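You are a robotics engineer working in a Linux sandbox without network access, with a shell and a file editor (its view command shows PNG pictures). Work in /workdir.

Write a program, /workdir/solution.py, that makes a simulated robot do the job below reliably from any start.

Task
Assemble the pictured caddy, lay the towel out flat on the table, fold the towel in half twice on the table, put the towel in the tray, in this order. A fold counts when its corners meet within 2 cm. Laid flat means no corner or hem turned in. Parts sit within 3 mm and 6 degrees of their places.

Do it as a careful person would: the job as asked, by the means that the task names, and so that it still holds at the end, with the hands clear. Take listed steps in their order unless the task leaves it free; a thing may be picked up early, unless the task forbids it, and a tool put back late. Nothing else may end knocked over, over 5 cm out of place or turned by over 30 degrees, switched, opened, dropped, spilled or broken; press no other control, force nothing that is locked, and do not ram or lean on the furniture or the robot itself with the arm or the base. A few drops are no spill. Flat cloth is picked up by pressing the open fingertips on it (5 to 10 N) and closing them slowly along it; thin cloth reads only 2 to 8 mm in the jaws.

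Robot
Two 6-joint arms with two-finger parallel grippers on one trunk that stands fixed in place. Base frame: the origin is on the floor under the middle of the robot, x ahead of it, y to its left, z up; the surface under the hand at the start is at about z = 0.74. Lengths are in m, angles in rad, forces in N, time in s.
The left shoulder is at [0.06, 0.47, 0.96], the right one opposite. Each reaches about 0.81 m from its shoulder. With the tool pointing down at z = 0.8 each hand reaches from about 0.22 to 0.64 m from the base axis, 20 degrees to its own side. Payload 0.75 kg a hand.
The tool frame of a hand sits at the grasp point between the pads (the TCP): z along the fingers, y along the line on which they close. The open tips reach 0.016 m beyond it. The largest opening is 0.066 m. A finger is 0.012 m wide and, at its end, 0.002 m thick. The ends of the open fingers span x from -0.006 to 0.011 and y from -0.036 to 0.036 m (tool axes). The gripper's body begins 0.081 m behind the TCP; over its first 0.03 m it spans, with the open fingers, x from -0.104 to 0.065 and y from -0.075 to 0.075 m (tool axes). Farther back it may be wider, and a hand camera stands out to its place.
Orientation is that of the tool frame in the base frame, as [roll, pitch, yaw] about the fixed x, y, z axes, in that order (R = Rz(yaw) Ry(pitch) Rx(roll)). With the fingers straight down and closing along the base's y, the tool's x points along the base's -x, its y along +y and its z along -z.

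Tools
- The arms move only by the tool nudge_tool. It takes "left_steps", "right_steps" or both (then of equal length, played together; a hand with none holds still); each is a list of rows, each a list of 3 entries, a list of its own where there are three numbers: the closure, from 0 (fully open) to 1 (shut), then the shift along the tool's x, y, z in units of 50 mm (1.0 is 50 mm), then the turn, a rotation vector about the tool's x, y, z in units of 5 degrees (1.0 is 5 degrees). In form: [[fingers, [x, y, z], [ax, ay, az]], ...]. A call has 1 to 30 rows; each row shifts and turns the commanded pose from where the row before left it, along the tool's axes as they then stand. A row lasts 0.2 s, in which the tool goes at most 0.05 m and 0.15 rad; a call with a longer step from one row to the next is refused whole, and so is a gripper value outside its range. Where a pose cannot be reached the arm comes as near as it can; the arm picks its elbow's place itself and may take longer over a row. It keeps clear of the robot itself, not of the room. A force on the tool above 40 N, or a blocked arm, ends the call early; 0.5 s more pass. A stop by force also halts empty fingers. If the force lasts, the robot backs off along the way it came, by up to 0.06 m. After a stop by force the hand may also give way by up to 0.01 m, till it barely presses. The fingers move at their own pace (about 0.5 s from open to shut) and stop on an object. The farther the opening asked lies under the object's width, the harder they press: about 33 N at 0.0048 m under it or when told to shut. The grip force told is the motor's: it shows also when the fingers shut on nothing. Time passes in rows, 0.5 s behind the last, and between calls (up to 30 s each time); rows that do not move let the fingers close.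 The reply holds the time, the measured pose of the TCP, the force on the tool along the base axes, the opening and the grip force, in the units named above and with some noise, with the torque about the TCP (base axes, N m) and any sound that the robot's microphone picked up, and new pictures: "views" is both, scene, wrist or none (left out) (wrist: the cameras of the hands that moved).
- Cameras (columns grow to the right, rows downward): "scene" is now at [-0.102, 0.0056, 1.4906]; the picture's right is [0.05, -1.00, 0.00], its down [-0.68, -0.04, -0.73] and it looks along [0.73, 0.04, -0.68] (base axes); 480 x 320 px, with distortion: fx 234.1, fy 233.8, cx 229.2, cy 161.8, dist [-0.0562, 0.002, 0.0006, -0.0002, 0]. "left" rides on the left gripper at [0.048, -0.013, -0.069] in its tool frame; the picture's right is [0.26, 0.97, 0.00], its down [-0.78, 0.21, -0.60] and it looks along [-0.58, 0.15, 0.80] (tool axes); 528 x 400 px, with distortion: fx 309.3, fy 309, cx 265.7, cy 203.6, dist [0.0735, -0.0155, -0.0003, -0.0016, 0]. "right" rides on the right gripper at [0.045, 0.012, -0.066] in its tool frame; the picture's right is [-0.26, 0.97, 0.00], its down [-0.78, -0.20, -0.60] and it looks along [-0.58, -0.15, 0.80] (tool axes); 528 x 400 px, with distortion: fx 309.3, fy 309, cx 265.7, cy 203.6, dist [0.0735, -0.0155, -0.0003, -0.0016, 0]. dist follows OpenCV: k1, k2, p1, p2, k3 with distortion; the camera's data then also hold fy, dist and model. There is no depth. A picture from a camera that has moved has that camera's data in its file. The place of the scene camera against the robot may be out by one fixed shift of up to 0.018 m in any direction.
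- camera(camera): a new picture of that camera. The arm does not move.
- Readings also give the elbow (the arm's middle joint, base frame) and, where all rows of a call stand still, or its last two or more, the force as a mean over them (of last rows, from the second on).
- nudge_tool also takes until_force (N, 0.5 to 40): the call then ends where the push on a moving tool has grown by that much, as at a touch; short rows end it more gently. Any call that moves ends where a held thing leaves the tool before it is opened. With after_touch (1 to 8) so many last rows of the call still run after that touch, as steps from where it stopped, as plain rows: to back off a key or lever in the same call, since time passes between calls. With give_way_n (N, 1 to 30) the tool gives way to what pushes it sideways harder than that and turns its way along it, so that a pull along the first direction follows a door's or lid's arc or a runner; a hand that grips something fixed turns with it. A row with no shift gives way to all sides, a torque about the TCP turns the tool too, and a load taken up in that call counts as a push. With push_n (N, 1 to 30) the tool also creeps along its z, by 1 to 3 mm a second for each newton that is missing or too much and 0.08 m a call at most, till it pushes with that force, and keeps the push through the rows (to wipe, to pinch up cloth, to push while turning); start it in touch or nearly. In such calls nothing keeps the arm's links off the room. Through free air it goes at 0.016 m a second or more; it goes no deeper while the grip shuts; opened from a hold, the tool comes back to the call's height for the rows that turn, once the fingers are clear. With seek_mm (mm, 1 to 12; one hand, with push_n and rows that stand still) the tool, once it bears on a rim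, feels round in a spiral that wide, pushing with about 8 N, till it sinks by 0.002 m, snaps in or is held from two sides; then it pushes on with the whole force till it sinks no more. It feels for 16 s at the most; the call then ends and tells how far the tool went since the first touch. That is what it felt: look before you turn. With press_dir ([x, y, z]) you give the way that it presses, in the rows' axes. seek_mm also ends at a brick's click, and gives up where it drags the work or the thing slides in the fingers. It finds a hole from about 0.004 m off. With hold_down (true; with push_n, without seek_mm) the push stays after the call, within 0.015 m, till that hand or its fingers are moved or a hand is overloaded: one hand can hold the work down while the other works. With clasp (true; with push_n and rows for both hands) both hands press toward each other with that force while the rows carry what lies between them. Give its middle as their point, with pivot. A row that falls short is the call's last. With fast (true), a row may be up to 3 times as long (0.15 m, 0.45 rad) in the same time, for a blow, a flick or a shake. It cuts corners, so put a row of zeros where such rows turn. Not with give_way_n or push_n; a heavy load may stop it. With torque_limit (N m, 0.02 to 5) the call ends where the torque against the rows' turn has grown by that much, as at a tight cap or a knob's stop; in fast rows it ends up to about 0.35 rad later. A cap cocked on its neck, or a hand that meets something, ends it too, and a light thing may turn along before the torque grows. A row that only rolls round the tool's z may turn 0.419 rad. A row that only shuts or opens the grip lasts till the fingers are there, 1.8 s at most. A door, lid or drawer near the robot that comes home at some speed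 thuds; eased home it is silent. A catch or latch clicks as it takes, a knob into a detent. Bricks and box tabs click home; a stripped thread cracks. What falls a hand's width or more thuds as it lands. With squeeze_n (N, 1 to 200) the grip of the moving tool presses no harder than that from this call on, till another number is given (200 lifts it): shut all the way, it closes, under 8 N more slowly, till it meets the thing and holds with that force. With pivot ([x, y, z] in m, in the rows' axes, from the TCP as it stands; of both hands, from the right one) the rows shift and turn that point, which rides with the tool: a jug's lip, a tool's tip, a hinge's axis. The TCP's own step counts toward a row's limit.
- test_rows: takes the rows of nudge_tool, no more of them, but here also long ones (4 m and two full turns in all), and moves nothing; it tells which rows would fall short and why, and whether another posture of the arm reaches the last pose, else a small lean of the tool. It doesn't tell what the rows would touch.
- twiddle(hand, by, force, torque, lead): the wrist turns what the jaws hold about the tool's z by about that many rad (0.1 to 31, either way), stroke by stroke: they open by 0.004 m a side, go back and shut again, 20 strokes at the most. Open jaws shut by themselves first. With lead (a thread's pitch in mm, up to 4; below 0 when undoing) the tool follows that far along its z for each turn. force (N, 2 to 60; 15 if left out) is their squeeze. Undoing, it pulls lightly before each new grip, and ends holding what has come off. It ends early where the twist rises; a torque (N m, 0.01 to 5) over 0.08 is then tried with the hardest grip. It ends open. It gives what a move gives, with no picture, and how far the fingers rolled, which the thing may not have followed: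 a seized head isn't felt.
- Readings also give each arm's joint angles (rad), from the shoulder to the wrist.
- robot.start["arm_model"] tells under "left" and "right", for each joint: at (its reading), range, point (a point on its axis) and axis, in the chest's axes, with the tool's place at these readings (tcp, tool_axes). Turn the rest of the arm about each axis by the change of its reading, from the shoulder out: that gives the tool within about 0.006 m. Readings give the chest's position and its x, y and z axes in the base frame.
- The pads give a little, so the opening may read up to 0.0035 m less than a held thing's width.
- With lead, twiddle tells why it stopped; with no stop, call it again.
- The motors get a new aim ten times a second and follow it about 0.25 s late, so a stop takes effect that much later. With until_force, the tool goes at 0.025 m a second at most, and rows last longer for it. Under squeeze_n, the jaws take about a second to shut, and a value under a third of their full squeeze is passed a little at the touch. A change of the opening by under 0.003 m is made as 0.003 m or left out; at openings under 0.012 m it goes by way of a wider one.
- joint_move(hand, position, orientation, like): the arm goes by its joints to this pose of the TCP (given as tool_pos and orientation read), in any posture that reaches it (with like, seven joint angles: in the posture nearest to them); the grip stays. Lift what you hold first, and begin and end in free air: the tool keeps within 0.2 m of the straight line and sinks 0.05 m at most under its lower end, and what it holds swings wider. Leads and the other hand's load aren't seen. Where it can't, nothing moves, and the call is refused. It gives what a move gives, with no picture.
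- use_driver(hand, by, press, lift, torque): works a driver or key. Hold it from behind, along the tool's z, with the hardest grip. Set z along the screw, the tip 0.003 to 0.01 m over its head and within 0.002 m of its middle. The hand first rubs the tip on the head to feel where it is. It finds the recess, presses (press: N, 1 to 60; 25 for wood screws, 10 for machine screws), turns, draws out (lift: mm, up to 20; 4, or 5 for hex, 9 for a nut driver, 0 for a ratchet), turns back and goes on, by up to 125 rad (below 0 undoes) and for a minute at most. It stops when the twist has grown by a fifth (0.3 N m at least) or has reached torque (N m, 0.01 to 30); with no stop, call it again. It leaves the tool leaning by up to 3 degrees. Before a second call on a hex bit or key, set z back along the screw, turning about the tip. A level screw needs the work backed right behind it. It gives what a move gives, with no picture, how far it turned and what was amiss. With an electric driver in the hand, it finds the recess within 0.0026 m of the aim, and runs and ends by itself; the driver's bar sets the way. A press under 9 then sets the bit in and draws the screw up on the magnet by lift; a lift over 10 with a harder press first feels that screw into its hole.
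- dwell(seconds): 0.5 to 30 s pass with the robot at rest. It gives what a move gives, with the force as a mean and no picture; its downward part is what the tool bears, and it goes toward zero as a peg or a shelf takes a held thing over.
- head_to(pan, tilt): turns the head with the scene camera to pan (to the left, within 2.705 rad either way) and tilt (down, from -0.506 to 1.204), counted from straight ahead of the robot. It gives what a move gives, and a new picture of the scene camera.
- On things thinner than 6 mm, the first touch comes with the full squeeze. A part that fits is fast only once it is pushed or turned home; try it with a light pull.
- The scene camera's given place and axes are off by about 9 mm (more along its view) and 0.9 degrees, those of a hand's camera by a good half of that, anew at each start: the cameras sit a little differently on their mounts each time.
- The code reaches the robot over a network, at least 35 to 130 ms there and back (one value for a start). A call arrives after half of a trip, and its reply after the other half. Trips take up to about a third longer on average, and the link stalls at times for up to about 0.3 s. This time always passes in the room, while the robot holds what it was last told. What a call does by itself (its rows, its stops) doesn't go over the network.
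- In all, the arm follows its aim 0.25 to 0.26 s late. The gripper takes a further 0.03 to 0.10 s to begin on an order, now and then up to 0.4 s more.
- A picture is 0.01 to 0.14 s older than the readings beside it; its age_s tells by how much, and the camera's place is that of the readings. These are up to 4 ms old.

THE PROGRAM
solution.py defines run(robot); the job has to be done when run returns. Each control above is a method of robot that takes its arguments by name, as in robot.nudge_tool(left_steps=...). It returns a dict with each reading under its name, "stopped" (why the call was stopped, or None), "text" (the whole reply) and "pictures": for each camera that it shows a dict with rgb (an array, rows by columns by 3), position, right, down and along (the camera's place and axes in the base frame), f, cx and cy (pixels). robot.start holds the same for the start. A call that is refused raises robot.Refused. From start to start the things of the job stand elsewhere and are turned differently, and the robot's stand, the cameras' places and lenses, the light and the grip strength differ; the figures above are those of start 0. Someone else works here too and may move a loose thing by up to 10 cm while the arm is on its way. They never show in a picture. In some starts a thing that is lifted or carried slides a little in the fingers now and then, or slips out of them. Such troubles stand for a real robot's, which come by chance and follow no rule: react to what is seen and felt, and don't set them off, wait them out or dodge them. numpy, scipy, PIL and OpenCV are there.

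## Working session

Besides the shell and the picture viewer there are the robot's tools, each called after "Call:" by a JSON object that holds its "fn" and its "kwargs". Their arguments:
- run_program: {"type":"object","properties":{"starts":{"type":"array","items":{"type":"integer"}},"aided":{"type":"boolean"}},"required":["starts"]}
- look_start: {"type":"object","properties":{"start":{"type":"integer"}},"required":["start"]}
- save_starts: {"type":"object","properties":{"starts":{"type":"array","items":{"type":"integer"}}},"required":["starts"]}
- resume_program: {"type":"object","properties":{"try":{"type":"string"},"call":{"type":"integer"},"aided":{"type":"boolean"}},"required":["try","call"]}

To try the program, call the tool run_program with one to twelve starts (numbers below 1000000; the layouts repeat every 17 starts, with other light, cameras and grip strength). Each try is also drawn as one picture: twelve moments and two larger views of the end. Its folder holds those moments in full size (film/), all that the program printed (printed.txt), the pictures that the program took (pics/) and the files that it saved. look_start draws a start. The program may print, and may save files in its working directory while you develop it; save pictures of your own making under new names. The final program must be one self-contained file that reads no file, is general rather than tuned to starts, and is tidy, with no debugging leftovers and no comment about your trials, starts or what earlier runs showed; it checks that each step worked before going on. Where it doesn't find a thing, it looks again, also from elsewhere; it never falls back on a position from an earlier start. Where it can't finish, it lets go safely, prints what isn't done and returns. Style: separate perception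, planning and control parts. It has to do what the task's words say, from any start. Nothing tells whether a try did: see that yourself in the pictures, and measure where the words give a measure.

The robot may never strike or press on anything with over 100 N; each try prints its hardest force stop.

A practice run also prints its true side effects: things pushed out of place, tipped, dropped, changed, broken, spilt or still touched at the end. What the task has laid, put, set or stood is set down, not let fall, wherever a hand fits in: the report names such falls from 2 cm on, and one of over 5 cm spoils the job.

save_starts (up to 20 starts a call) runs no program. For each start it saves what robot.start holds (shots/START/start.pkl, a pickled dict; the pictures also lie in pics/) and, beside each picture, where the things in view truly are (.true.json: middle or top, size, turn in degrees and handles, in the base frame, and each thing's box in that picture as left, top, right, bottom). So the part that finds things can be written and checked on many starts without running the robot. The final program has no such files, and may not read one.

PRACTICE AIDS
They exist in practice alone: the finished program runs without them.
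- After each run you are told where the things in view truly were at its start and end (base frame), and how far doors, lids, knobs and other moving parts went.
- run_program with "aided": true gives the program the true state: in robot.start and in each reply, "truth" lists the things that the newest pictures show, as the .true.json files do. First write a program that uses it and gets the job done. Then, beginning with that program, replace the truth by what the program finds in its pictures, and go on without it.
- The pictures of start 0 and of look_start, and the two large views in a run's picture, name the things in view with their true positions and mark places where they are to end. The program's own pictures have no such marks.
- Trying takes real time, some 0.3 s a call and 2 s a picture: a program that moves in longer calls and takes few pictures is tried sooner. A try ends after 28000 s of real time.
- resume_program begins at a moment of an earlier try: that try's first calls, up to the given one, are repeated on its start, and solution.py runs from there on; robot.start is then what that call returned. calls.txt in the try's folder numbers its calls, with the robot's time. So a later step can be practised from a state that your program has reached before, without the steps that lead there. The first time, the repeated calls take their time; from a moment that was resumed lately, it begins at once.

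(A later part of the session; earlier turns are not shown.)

```bash
cd /workdir; cat src/30_planning.py | sed -n 60,180p; cat dev/tw.py; cat dev/sub.py; cat src/00_head.py
```

```text
        chosen.append(max(options, key=lambda q: min((length((q - c) * weights) for c in chosen), default=0)))
    return chosen


def viewing(model, eye_in_tool, target, start, height):
    """The posture nearest to `start` from which the hand's camera looks down on a place as steeply as it can."""
    homeward = unit(point(model.shoulder[:2, 3] - target[:2], 0))
    for back in np.arange(0, 0.3, 0.02):
        postures = [model.solve(gaze(eye_in_tool, target + back * homeward + height * UP, target, roll)) for roll in np.linspace(-2, 2, 9)]
        if postures := [joints for joints in postures if comfortable(joints) and stretch(joints) < 0.595]:
            return min(postures, key=lambda joints: length(joints - start))
    raise Failure("no posture from which to look")


def shortest_tour(start, postures):
    """The postures in an order that always goes on to the nearest."""
    postures, tour = list(postures), [start]
    while postures:
        tour.append(postures.pop(int(np.argmin([length(q - tour[-1]) for q in postures]))))
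    return tour[1:]


FINGER_ENDS = np.array([[-0.003, 0, FINGER_TIP], [0.009, 0, FINGER_TIP]])
HOUSING = np.array(list(itertools.product(np.linspace(-0.104, 0.065, 5), np.linspace(-0.075, 0.075, 5), (-0.081, -0.111))))


def fingertips(tool):
    """The place between the fingertips, at the height of their lowest end."""
    ends = apply(tool, FINGER_ENDS)
    return point(ends.mean(0), ends[:, 2].min())


def clears(model, tool):
    """Whether the gripper's body stays above what stands on the table."""
    corners = apply(tool, HOUSING)
    return (corners[:, 2] > model.floor(corners)).all()


def usable(model, tool):
    return comfortable(model.solve(tool)) and clears(model, tool)


def stretch(joints):
    return length(links(joints)[1][1])


def upright_yaw(tool):
    """The yaw that the tool has once its fingers are swung straight down."""
    axis = np.cross(tool[:3, 2], -UP)
    return bearing(-turn(unit(axis) * np.arctan2(length(axis), -tool[2, 2])) @ tool[:3, 0])


SCOOP = 3.4  # how many times as steep a sweeping hand gets as it shuts


def pinch_pose(model, options, z=TABLE, tilt=0.0, sweep=0.0, like=None, least_lean=-0.75):
    """The easiest pose with the fingertips on the level z, for one of the options (cost, place,
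    heading from the outer to the inner finger). `tilt` lowers the outer finger, `sweep` is
    the way that the hand goes as it shuts; the yaw stays within a quarter turn of `like`."""
    found = []
    for cost, place, axis in options:
        for yaw, lean in itertools.product((axis + np.pi / 2, axis - np.pi / 2), np.arange(least_lean, 0.96, 0.05)):
            if like is not None and abs(wrap(yaw - like)) > np.pi / 2:
                continue
            level, tipping = pointing_down(yaw, lean, yaw), -tilt * heading(axis + np.pi / 2)
            tool = standing(point(place, z), turn(tipping) @ level)
            ends = [standing(point(place, z) + sweep * heading(axis), turn(steeper * tipping) @ level)
                    for steeper in np.linspace(1, SCOOP, 4 if sweep else 1)]
            if all(usable(model, each) for each in (tool, shifted(tool, 0.04 * UP), ends[0])):
                joints, cramped = model.solve(tool), sum(not usable(model, end) for end in ends[1:])
                found.append((cost + abs(lean) + 0.15 * abs(joints[5]) + 12 * max(0, stretch(joints) - 0.57) + 0.2 * cramped, tool))
    if not found:
        raise Failure("a place on the towel is out of reach")
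    return min(found, key=lambda entry: entry[0])[1]


def standing(place, rotation):
    """The tool pose that has the fingertips at a place."""
    return pose(rotation, place - fingertips(pose(rotation)))


def backed_off(model, tool, distance):
    """A posture from which the hand's camera sees the place of the fingertips of a pose."""
    for back, aside in itertools.product((distance, 0.75 * distance, 0.5 * distance), (0.04, 0.06, 0.02)):
        joints = model.solve(tool @ pose(position=(aside, 0, -back)))
        if comfortable(joints):
            return joints
    return model.solve(shifted(tool, 0.04 * UP))


def swerves(axis, widest):
    """Headings round a wanted one, each with a cost that grows with its distance from it."""
    return [(2 * abs(swerve), axis + swerve) for swerve in widest * np.linspace(-1, 1, 9)]


def reaching(model, place, rotation, near=None, relaxed=0.585):
    """A posture with the fingertips at a place, for which the tool leans outward from the given
    rotation no more than it takes to keep the wrist within `relaxed` of the shoulder. Near the
    table the hand also turns its slim side down."""
    outward, posture = bearing(place - model.shoulder[:3, 3]), None
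    spare = np.clip(wrap(outward - upright_yaw(pose(rotation))), -0.6, 0.6)
    for lean in np.arange(0, 1.9, 0.02):
        tools = (standing(place, turn(lean * heading(outward - np.pi / 2)) @ rot_z(share * spare) @ rotation)
                 for share in np.linspace(0, 1, 7))
        tool = next((tool for tool in tools if clears(model, tool)), None)
        joints = None if tool is None else model.solve(tool, near)
        if joints is not None and joints[4] > 0.2:
            posture = joints
            if stretch(joints) < relaxed:
                break
    return posture


def at_ease(model, place, rotation, most=0.593):
    """Whether the fingertips get to a place with some of the arm's stretch to spare."""
    joints = reaching(model, place, rotation)
    return joints is not None and stretch(joints) < most
def truec(): return apply(W.toMine,W.rig.robot.truth['towel']['own_corners']) if 'towel' in W.rig.robot.truth else np.zeros((4,3))
def _pinched(r,rig,poses,bite):
    rig.look(); c=truec()
    for a,T in poses.items():
        a.look(); d=c-a.tips; k=np.linalg.norm(d,axis=1).argmin()
        note('  pinch #',rig.robot.n,a.side[0],mm(bite[:2]),'F',bite.force,'at',mm(fingertips(T)[:2]),'ax',round(np.degrees(bearing(T[:3,1]))),'lean',round(np.degrees(np.arccos(min(1,-T[2,2])))),'w',a.width,'c',k,mm(d[k]),[mm(x) for j,x in enumerate(d) if j!=k and length(x)<.06])
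after(globals(),'pinch',_pinched)
after(Sheet,'__init__',lambda r,s,o:o.area>.03 and s.flaw<.035 and note('  sheet',mm(s.sides),'yaw',round(np.degrees(s.yaw)),'flaw',mm(s.flaw),'blunt',mm([t.bluntness for t in s.tips]),'ang',[round(np.degrees(t.angle)) for t in s.tips],'area',round(o.area/TOWEL_LENGTH/TOWEL_WIDTH,2)))
after(Hem,'__init__',lambda r,s,o,y:s.length>.3 and note('  hem',mm(s.length),'wav',mm(s.waviness),[round(np.degrees(t.angle)) for t in s.tips],s.neat,'area',round(o.area/TOWEL_LENGTH/TOWEL_WIDTH,2)))
after(globals(),'uppermost_peak',lambda r,*a:note('  left peak on top #',W.rig.robot.n,r))
after(TowelHands,'survey',lambda r,s:corners(W,'survey',False))
after(Spreading,'trail',lambda r,s,*a:(corners(W,'trail',False),r and note('  tail',mm(s.lane.local(r[0].place)),'dist',mm(length(r[0].place-s.left.tips[:2])),'angle',round(np.degrees(r[0].angle)))))
after(Spreading,'lay_diagonal',lambda r,s,m:corners(W,'diagonal',False))
after(Spreading,'upper_peak',lambda r,s,o:note('  peak',mm(r.place),round(np.degrees(r.angle))))
after(Spreading,'free_corner',lambda r,s,o:note('  free',mm(r[0].place),round(np.degrees(r[0].angle)),round(r[0].roughness*1000,1)))
def report(f): note('RETRY #' if isinstance(f,Failure) else 'BUG #',W.rig.robot.n,repr(f),'<-',' '.join(x.name for x in traceback.extract_tb(f.__traceback__) if x.name!='new'))
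after(Spreading,'fling_flat',lambda r,s,x:note('MOVE fling',mm(x)))
after(Spreading,'turn_hem_in',lambda r,s,x:note('MOVE turn',mm(x)))
_so=smooth_out
def smooth_out(rig,arms,out):
    corners(W,'  before wipe'); note('   tips',[mm(a.tips-[0,0,TABLE]) for a in arms]); _so(rig,arms,out)
def spread(tag):
    c=truec(); D=np.linalg.norm(c[:,None]-c[None],axis=2); note(tag,'#',W.rig.robot.n,'t',round(W.rig.reading['t']),pairs(),W.rig.robot.truth.get('towel',{}).get('lies_open'))
after(TowelHands,'slide_corner',lambda r,s,a,c:note('MOVE slide',a.side,mm(s.lane.local(c))))
after(Spreading,'fetch',lambda r,s,o:note('MOVE fetch'))
after(Spreading,'hang',lambda r,s,t:note('  hang',mm([r,s.span]),s.left.read('ft_force').round().tolist()))
after(globals(),'far_corners',lambda r,o,g,y:note('  far #',W.rig.robot.n,mm(r),'guess',mm(g),'true',mm(truec()[:,:2])))
after(globals(),'left_out',lambda r,v,o,t:note('  left_out #',W.rig.robot.n,r))
after(Folding,'turn_strip',lambda r,s,sh:r and (spread('DONE turn_strip'),note('  strip',mm([s.lane.local(c) for c in r.corners]))))
after(Folding,'turn_round',lambda r,s,*a:note('MOVE drag',round(np.degrees(a[2]))))
after(Workplace,'follow_tray',lambda r,s,v:(s.tray is not getattr(s,'old',s.tray) and note('TRAY MOVED',s.tray.place,s.old.place),setattr(s,'old',s.tray)))
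after(Folding,'advance',lambda r,s,sh,step,*size:spread('DONE '+step.__name__))
def pairs():
    c=truec(); return {f'{i}{j}':mm([length(c[i,:2]-c[j,:2]),length(c[i]-c[j])]) for i in range(4) for j in range(i) if length(c[i]-c[j])<.12}
after(Folding,'move_tray',lambda r,s,g,tol:note('  tray at #',W.rig.robot.n,mm(s.place.tray.place),round(s.place.tray.yaw,2),'goal',mm(g[:3,3]),round(bearing(g[:3,0]),2),'true',(t:=W.rig.robot.truth.get('tray') or W.rig.robot.truth.get('towel tray')) and (mm(apply(W.toMine,t.get('centre') or t['top'])),t.get('yaw'))))
def _dog(r,s,near,inward):
    c=truec(); k=np.linalg.norm(c[:,:2]-r[0],axis=1).argmin(); note('  EAR #',W.rig.robot.n,'c',k,'gap',mm(r[1]),'true in',mm((c[k,:2]-r[0])@heading(inward)[:2]),'z',mm(c[k,2]-TABLE),'at',mm(r[0]))
after(Outline,'dog_ear',_dog)
after(globals(),'iron',lambda r,rig,a,*x:note('MOVE iron',a.side))
after(Folding,'turn_packet',lambda r,s,sh:(spread('DONE turn_packet'),note('  packet',mm(r.corners),round(r.axis,2))))
def closeups(s,arm,places,tag):
    try:
        for p in places: s.look_down(arm,p,.19); note('  closeup #',W.rig.robot.n,tag)
    except Failure as e: note('no closeup',e)
    W.rest(arm)
def inward(sh,idx,by=.03): return [sh.corners[i]+by*1.4*unit(sh.corners.mean(0)-sh.corners[i]) for i in idx]
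def _tray(r,s,sh):
    W.rest(*s.arms); corners(W,'tray'); spread('TRAY'); note('  local',mm(apply(inverse(W.tray.pose()),truec())))
after(Folding,'put_in_tray',_tray)
after(globals(),'checked_extent',lambda r,v,m:spread('EXTENT %s'%mm(r)))
after(Spreading,'iron_corners',lambda r,s,sh:spread('CHECK %s'%(r,)))
after(Spreading,'next_move',lambda r,s,o,m,a:note('NEXT',r,m))
def sub(f,a,b,n=1):
    f='/workdir/'+f; s=open(f).read(); assert s.count(a)>=1,(f,a); open(f,'w').write(s.replace(a,b) if n==0 else s.replace(a,b,n))
def cut(f,a,b,new):
    "replaces from the start of a up to (not including) b; b=None: to the end"
    f='/workdir/'+f; s=open(f).read(); i=s.index(a); j=len(s) if b is None else s.index(b,i+1); open(f,'w').write(s[:i]+new+s[j:])
"""Assemble the sink caddy, lay the towel flat, fold it twice and put it in the tray.

The program has five parts: geometry, perception, planning, control and the task itself.
All poses are 4 x 4 matrices in the base frame; lengths are in m, angles in rad.
"""
import collections
import contextlib
import itertools
import time

import cv2
import numpy as np
from scipy.ndimage import gaussian_filter1d, minimum_filter1d
from scipy.spatial.transform import Rotation

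TABLE = 0.74        # height of the table top
FINGER_TIP = 0.016  # from the TCP to the ends of the fingers
OPENING = 0.066     # largest opening of a gripper
UP = np.array([0.0, 0.0, 1.0])


class Failure(Exception):
    """A step of the job did not work."""


class Stopped(Failure):
    """A move ended early."""


# A picture that shows something quite unforeseen can also make a calculation fail.
TROUBLES = (Failure, ValueError, IndexError, cv2.error)


def report(failure):
    print("trying again:", failure)
```

```bash
cd /workdir; for s in 4 20; do grep -n -B4 "out of reach.*take_side" runs/063_start$s/notes.txt | cut -c1-230 | head -24; echo; done; cat dev/fake3.py | head -40; cat dev/wrap.py | head -70
```

```text
17-  hem 423 wav 16 [123, 87] False area 0.5
18-NEXT turn ['open']
19-  hem 423 wav 16 [123, 87] False area 0.5
20-  hem 423 wav 16 [123, 87] False area 0.5
21:RETRY # 54 Failure('a place on the towel is out of reach') <- lay_flat make_move take_near_side take_side side_pinch edge_pinch pinch_pose
--
23-  hem 423 wav 14 [121, 83] False area 0.5
24-NEXT turn ['open', 'turn']
25-  hem 423 wav 14 [121, 83] False area 0.5
26-  hem 423 wav 14 [121, 83] False area 0.5
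27:RETRY # 61 Failure('a place on the towel is out of reach') <- lay_flat make_move take_near_side take_side side_pinch edge_pinch pinch_pose

74-  hem 458 wav 5 [114, 101] True area 0.5
75-NEXT fling ['open']
76-  hem 458 wav 5 [114, 101] True area 0.5
77-  hem 458 wav 5 [114, 101] True area 0.5
78:RETRY # 151 Failure('a place on the towel is out of reach') <- lay_flat make_move take_near_side take_side side_pinch edge_pinch pinch_pose
--
80-  hem 457 wav 7 [111, 105] True area 0.5
81-NEXT fling ['open', 'fling']
82-  hem 457 wav 7 [111, 105] True area 0.5
83-  hem 457 wav 7 [111, 105] True area 0.5
84:RETRY # 158 Failure('a place on the towel is out of reach') <- lay_flat make_move take_near_side take_side side_pinch edge_pinch pinch_pose

from fake import *
for n in (sys.argv[1:] or range(17)):
    n=int(n); run=sorted(glob.glob(f'/workdir/runs/0[2-5]?_start{n}')+glob.glob(f'/workdir/runs/0[2-5]?_start{n+17}'))[-1].split('/')[-1]
    rig,w=dry(run); F=Folding(w); S=Spreading(w); L,R=rig.left,rig.right; lane=F.lane; print('==',n,lane.frame[:2,3].round(3))
    def step(name,f):
        t=rig.time
        try: r=f(); print('  ',name,round(rig.time-t),end=';')
        except Failure as e: print('  ',name,'FAIL',e)
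    step('viewR',lambda:F.look_down(R,w.tray.place,.42)); w.rest(R)
    step('viewL',lambda:F.look_down(L,F.packet_place(),.42)); w.rest(L)
    a0=np.clip(0.315 - lane.frame[0, 3], 0.05, 0.07)-.015
    s=sheet(lane,a0,a0+.33,0,.468); inw=unit(np.roll(s.corners,1,0)-s.corners)+unit(np.roll(s.corners,-1,0)-s.corners)
    class O:
        def dog_ear(s,p,i): return p,.015
    S.close_up=lambda v,p:O(); i0=lib.iron
    lib.iron=lambda rig,a,*x:(print(a.side,end=''),i0(rig,a,*x),print(round(np.degrees(np.arccos(min(1,-a.tool[2,2])))),end=''))
    for c,i in zip(s.corners,inw): step('iron',lambda:S.iron_corner(c,bearing(i)))
    lib.iron=i0
    w.rest(L,R); S.grip=HEM_GRIP
    for a,p,f in zip((L,R),S.along([(.12,.35)],.234,.41)[0],OUTWARD): rig.play(a.plan().swing(a.plan().reach(p,pointing_down(lane.yaw+f)),opening=0))
    step('turn',lambda:S.turn_hem_in(.41)); print()
import pickle, time, traceback, os
np.set_printoptions(precision=4,suppress=True,linewidth=200)
def note(*a):
    with open('notes.txt','a') as f: print(*a,file=f)
LIMIT=[1e9,1e9]; T0=time.time()
class Log:
    def __init__(s,robot):
        s.r=robot; s.Refused=robot.Refused; s.start=robot.start; s.n=0; s.truth={}; s.f=open('log.pkl','wb'); s.put('start',{},robot.start)
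    def put(s,n,k,r):
        pickle.dump((n,k,r),s.f); s.f.flush()
        for t in r.get('truth',[]): s.truth[t['name']]=t
    def __getattr__(s,n):
        def f(**k):
            t=time.time(); r=getattr(s.r,n)(**k); r['wall']=time.time()-t; s.n+=1; s.put(n,k,r)
            if r.get('t',0)>LIMIT[0] or time.time()-T0>LIMIT[1]: raise RuntimeError('time limit')
            if r.get('stopped'): note('  stop #',s.n,r['stopped'][:70])
            return r
        return f
def guarded(fn):
    def run(robot):
        cv2.setNumThreads(1); t=time.time()
        try: fn(Log(robot))
        except Exception as e: note(traceback.format_exc()); print('EXC',repr(e)[:100])
        note('wall',round(time.time()-t),'cpu',round(time.process_time()))
    return run
def unknowns_of(rig): return rig.left.model.unknowns+rig.right.model.unknowns+[rig.camera.mount]
def save_state(w,key):
    rig=w.rig; pickle.dump(([u.value for u in unknowns_of(rig)],[b.pose() for b in (w.tray,w.near_edge,w.left_edge)],w.toMine,rig.camera.seat,rig.camera.wood),open(key,'wb'))
def load_state(w,key):
    rig=w.rig; vals,poses,w.toMine,rig.camera.seat,rig.camera.wood=pickle.load(open(key,'rb'))
    for u,v in zip(unknowns_of(rig),vals): u.value[:]=v
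    w.tray,w.near_edge,w.left_edge=[Body(s,p) for s,p in zip((TRAY,TABLE_EDGE,TABLE_EDGE),poses)]
def setup(robot,fresh=False):
    global W
    num=os.getcwd().split('start')[-1]; key='/workdir/dev/cache/h%s.pkl'%num; k0='/workdir/dev/cache/start_%s.pkl'%num; now=robot.start
    if now['t']>0: robot.start=pickle.load(open(k0,'rb'))
    else: pickle.dump(now,open(k0,'wb'))
    rig=Rig(robot); W=w=Workplace(rig); rig.reading.update(now); w.number=int(num)
    for a in (rig.left,rig.right): a.opening=0. if a.read('gripper_force')>3 or a.width<.001 else min(a.width+.0003,OPENING)
    if os.path.exists(key) and not fresh:
        if now['t']==0: rig.aim_head(); w.rest(rig.left,rig.right)
        load_state(w,key); w.leaflet=Body(LEAFLET,pickle.load(open(key+'l','rb'))) if os.path.exists(key+'l') else spot_leaflet(rig.look())
    else:
        w.calibrate(); note('cal',[round(b.support,2) for b in (w.tray,w.near_edge,w.left_edge)])
        R=rot_z(w.near_edge.yaw-np.pi); w.toMine=np.eye(4); t=robot.truth.get('tray') or robot.truth.get('towel tray')
        if t: w.toMine=pose(R,w.tray.place-R@point(t.get('centre') or t['top'],TABLE))
        save_state(w,key); pickle.dump(w.leaflet.pose(),open(key+'l','wb'))
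    return rig,w
def corners(w,tag='',look=True):
    if 'towel' not in w.rig.robot.truth: return note(tag,'#',w.rig.robot.n)
    if look: w.rig.look()
    t=w.rig.robot.truth['towel']; c=apply(w.toMine,t['own_corners'])
    note(tag,'#',w.rig.robot.n,'t',round(w.rig.reading['t']),((c-[0,0,TABLE])*1000).round().astype(int).tolist(),'open',t.get('lies_open'),'top',t['top_z'])
    return c
def after(owner,name,fn):
    old=owner[name] if isinstance(owner,dict) else getattr(owner,name)
    def new(*a,**k):
        r=old(*a,**k); fn(r,*a,**k); return r
    if isinstance(owner,dict): owner[name]=new
    else: setattr(owner,name,new)
mm=lambda x:np.round(np.array(x)*1000).astype(int).tolist()
```

```bash
cd /workdir; sed -n 14,16p runs/063_start4/notes.txt | cut -c1-200; sed -n 71,73p runs/063_start20/notes.txt | cut -c1-200; cat dev/fake.py | head -60
```

```text
  hang [425, 431] [5.0, 1.0, 4.0]
MOVE turn 425
survey # 52 t 126 [[479, 60, 1], [457, 107, 1], [489, 548, 3], [341, 444, 19]] open 0.47 top 0.774
  hang [431, 437] [-0.0, 0.0, -3.0]
MOVE turn 431
survey # 149 t 438 [[506, 37, 1], [461, 145, 3], [456, 569, 1], [340, 472, 15]] open 0.47 top 0.776
# kinematic dry run: a robot that reaches every command exactly, to test planning code without the simulator
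from d import *
import lib
OLD=Arm.joints,Arm.width,Arm.read
def dry(run,call=None):
    Arm.joints,Arm.width,Arm.read=OLD
    rig,V,T=load(run); w=rig.w; J={a:resting_posture(a.side) for a in (rig.left,rig.right)}
    Arm.joints=property(lambda s:J[s]); Arm.width=property(lambda s:max(.002,s.opening)); Arm.read=lambda s,n:np.array([0,0,20.])
    def play(*ms,look=False,**o):
        for m in ms:
            Q=np.array([s[0] for s in m.steps]); jump=np.abs(np.diff(Q,axis=0)).max()
            if jump>(.6 if o.get('fast') else .3): print('   jump',m.arm.side,round(jump,2),(i:=np.abs(np.diff(Q,axis=0)).max(1).argmax()),len(Q),Q[i].round(2),Q[i+1].round(2),fingertips(m.arm.model.tool(Q[i])))
            J[m.arm],m.arm.opening,m.arm.press=m.steps[-1]
        rig.time+=max(len(m.steps) for m in ms)*.2+1
        return [None]*len(ms)
    def grip(arms,op,rows,**o):
        for a in arms: a.opening=op
    rig.play=play; rig.grip=grip; rig.time=0; rig.J=J; rig.look=lambda:None
    return rig,w
class Rect:
    "stands for an outline: a rectangle"
    def __init__(s,c): s.c=np.array(c)[:,:2]; s.poly=np.float32(s.c*1000); s.contour=s.c
    def border(s,inner,inward):
        P=inner[:2]+np.arange(.02,-.07,-.001)[:,None]*heading(inward)[:2]; k=[i for i,p in enumerate(P) if cv2.pointPolygonTest(s.poly,tuple(p*1000),False)>0]
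        return P[k[-1]] if k else inner[:2]
    def corner(s,near,*a): return s.c[np.linalg.norm(s.c-near[:2],axis=1).argmin()]
    area=.1
    def shows(s,p): return True
def sheet(lane,a0,a1,c0,c1):
    class S: pass
    s=S(); s.corners=np.array([lane.at(*p)[:2] for p in ((a0,c1),(a0,c0),(a1,c0),(a1,c1))]); s.yaw=lane.yaw; s.sides=np.array([c1-c0,a1-a0]*2); s.axis=lane.yaw+np.pi/2*(c1-c0>a1-a0); s.outline=Rect(s.corners); return s
def rect(lane,a0,c0,deep,wide,yaw=0):
    s=sheet(lane,0,deep,0,wide); o=lane.at(a0,c0)[:2]; s.corners=o+(s.corners-lane.at(0,0)[:2])@rot_z(yaw)[:2,:2].T; s.yaw+=yaw; s.axis+=yaw; s.outline=Rect(s.corners); return s
if __name__=='__main__':
    for n in (sys.argv[1:] or (0,1,2,3,4,5,8,16)):
        rig,w=dry(sorted(glob.glob(f'/workdir/runs/0[2-4]?_start{n}'))[-1].split('/')[-1]); S=Spreading(w); F=Folding(w); L,R=rig.left,rig.right; lane=S.lane; print('==',n)
        cur=[None]; Arm.width=property(lambda s:max(.0045,s.opening))
        def closely(s,poses):
            rig.play(*[a.plan().swing(backed_off(a.model,T,.12),.25,opening=OPENING) for a,T in poses.items()]); return [cur[0]]*len(poses)
        TowelHands.look_closely=closely; lib.Outline=lambda *a:None; lib.far_corners=lambda o,g,y:g+[0,.02]; lib.left_out=lambda *a:False; Arm.look=lambda s:None; lib.Sheet=lambda o:rect(lane,*(lane.local(R.tips)-[.03,.047]),.468,.165,0); TowelHands.outline=TowelHands.survey=lambda s:cur[0]
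        lib.Hem=lambda o,y:type('H',(),{'corners':o.c[:2].copy()})
        if not hasattr(lib,'_so'):
            lib._so=lib.smooth_out
            def so(rig,arms,o): print('      wipe',[next((way for way in (WIPE, 0.018, 0.01,0) if feasible(wiping, arm, way * o)), None) for arm in arms]); lib._so(rig,arms,o)
            lib.smooth_out=so
        def step(name,f):
            t=rig.time
            try: f(); print('  ',name,'ok',round(rig.time-t),[(lane.local(a.tips).round(3).tolist(),round(np.degrees(np.arccos(min(1,-a.tool[2,2]))))) for a in (L,R)])
            except Failure as e: print('  ',name,'FAIL',e)
        def rest():
            w.rest(L,R); L.opening=R.opening=OPENING
        s=sheet(lane,.06,.3,0,.468); cur[0]=s.outline
        step('side',lambda:S.take_near_side(s.outline,HEM_BITES)); step('fling',lambda:S.fling_flat(S.hang(True))); rest()
        S.take_near_side(s.outline,HEM_BITES); step('hem',lambda:S.turn_hem_in(S.hang(False))); rest()
        step('slide',lambda:S.slide_corner(L,lane.at(.004,.49))); rest(); step('slideR',lambda:S.slide_corner(R,lane.at(.004,0))); rest()
        for a in (R,): rig.play(a.plan().swing(a.plan().reach(point(w.tray.place,TABLE+.03)+[-.08,.07,0],pointing_down(0)),opening=0)); step('laydown',lambda:S.lay_down(a)); rest()
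        s=sheet(lane,.045,.375,0,.468); cur[0]=s.outline; step('fold1',lambda:F.fold_sheet(s)); rest()
        s=sheet(lane,.045,.21,0,.468); step('turn',lambda:F.turn_strip(s))
        c=lane.local(R.tips)[1]-.047
        a0=lane.local(R.tips)[0]-.03; rest(); s=rect(lane,a0,c,.468,.165,.05); cur[0]=s.outline; step('fold2',lambda:F.fold_strip(s))
```

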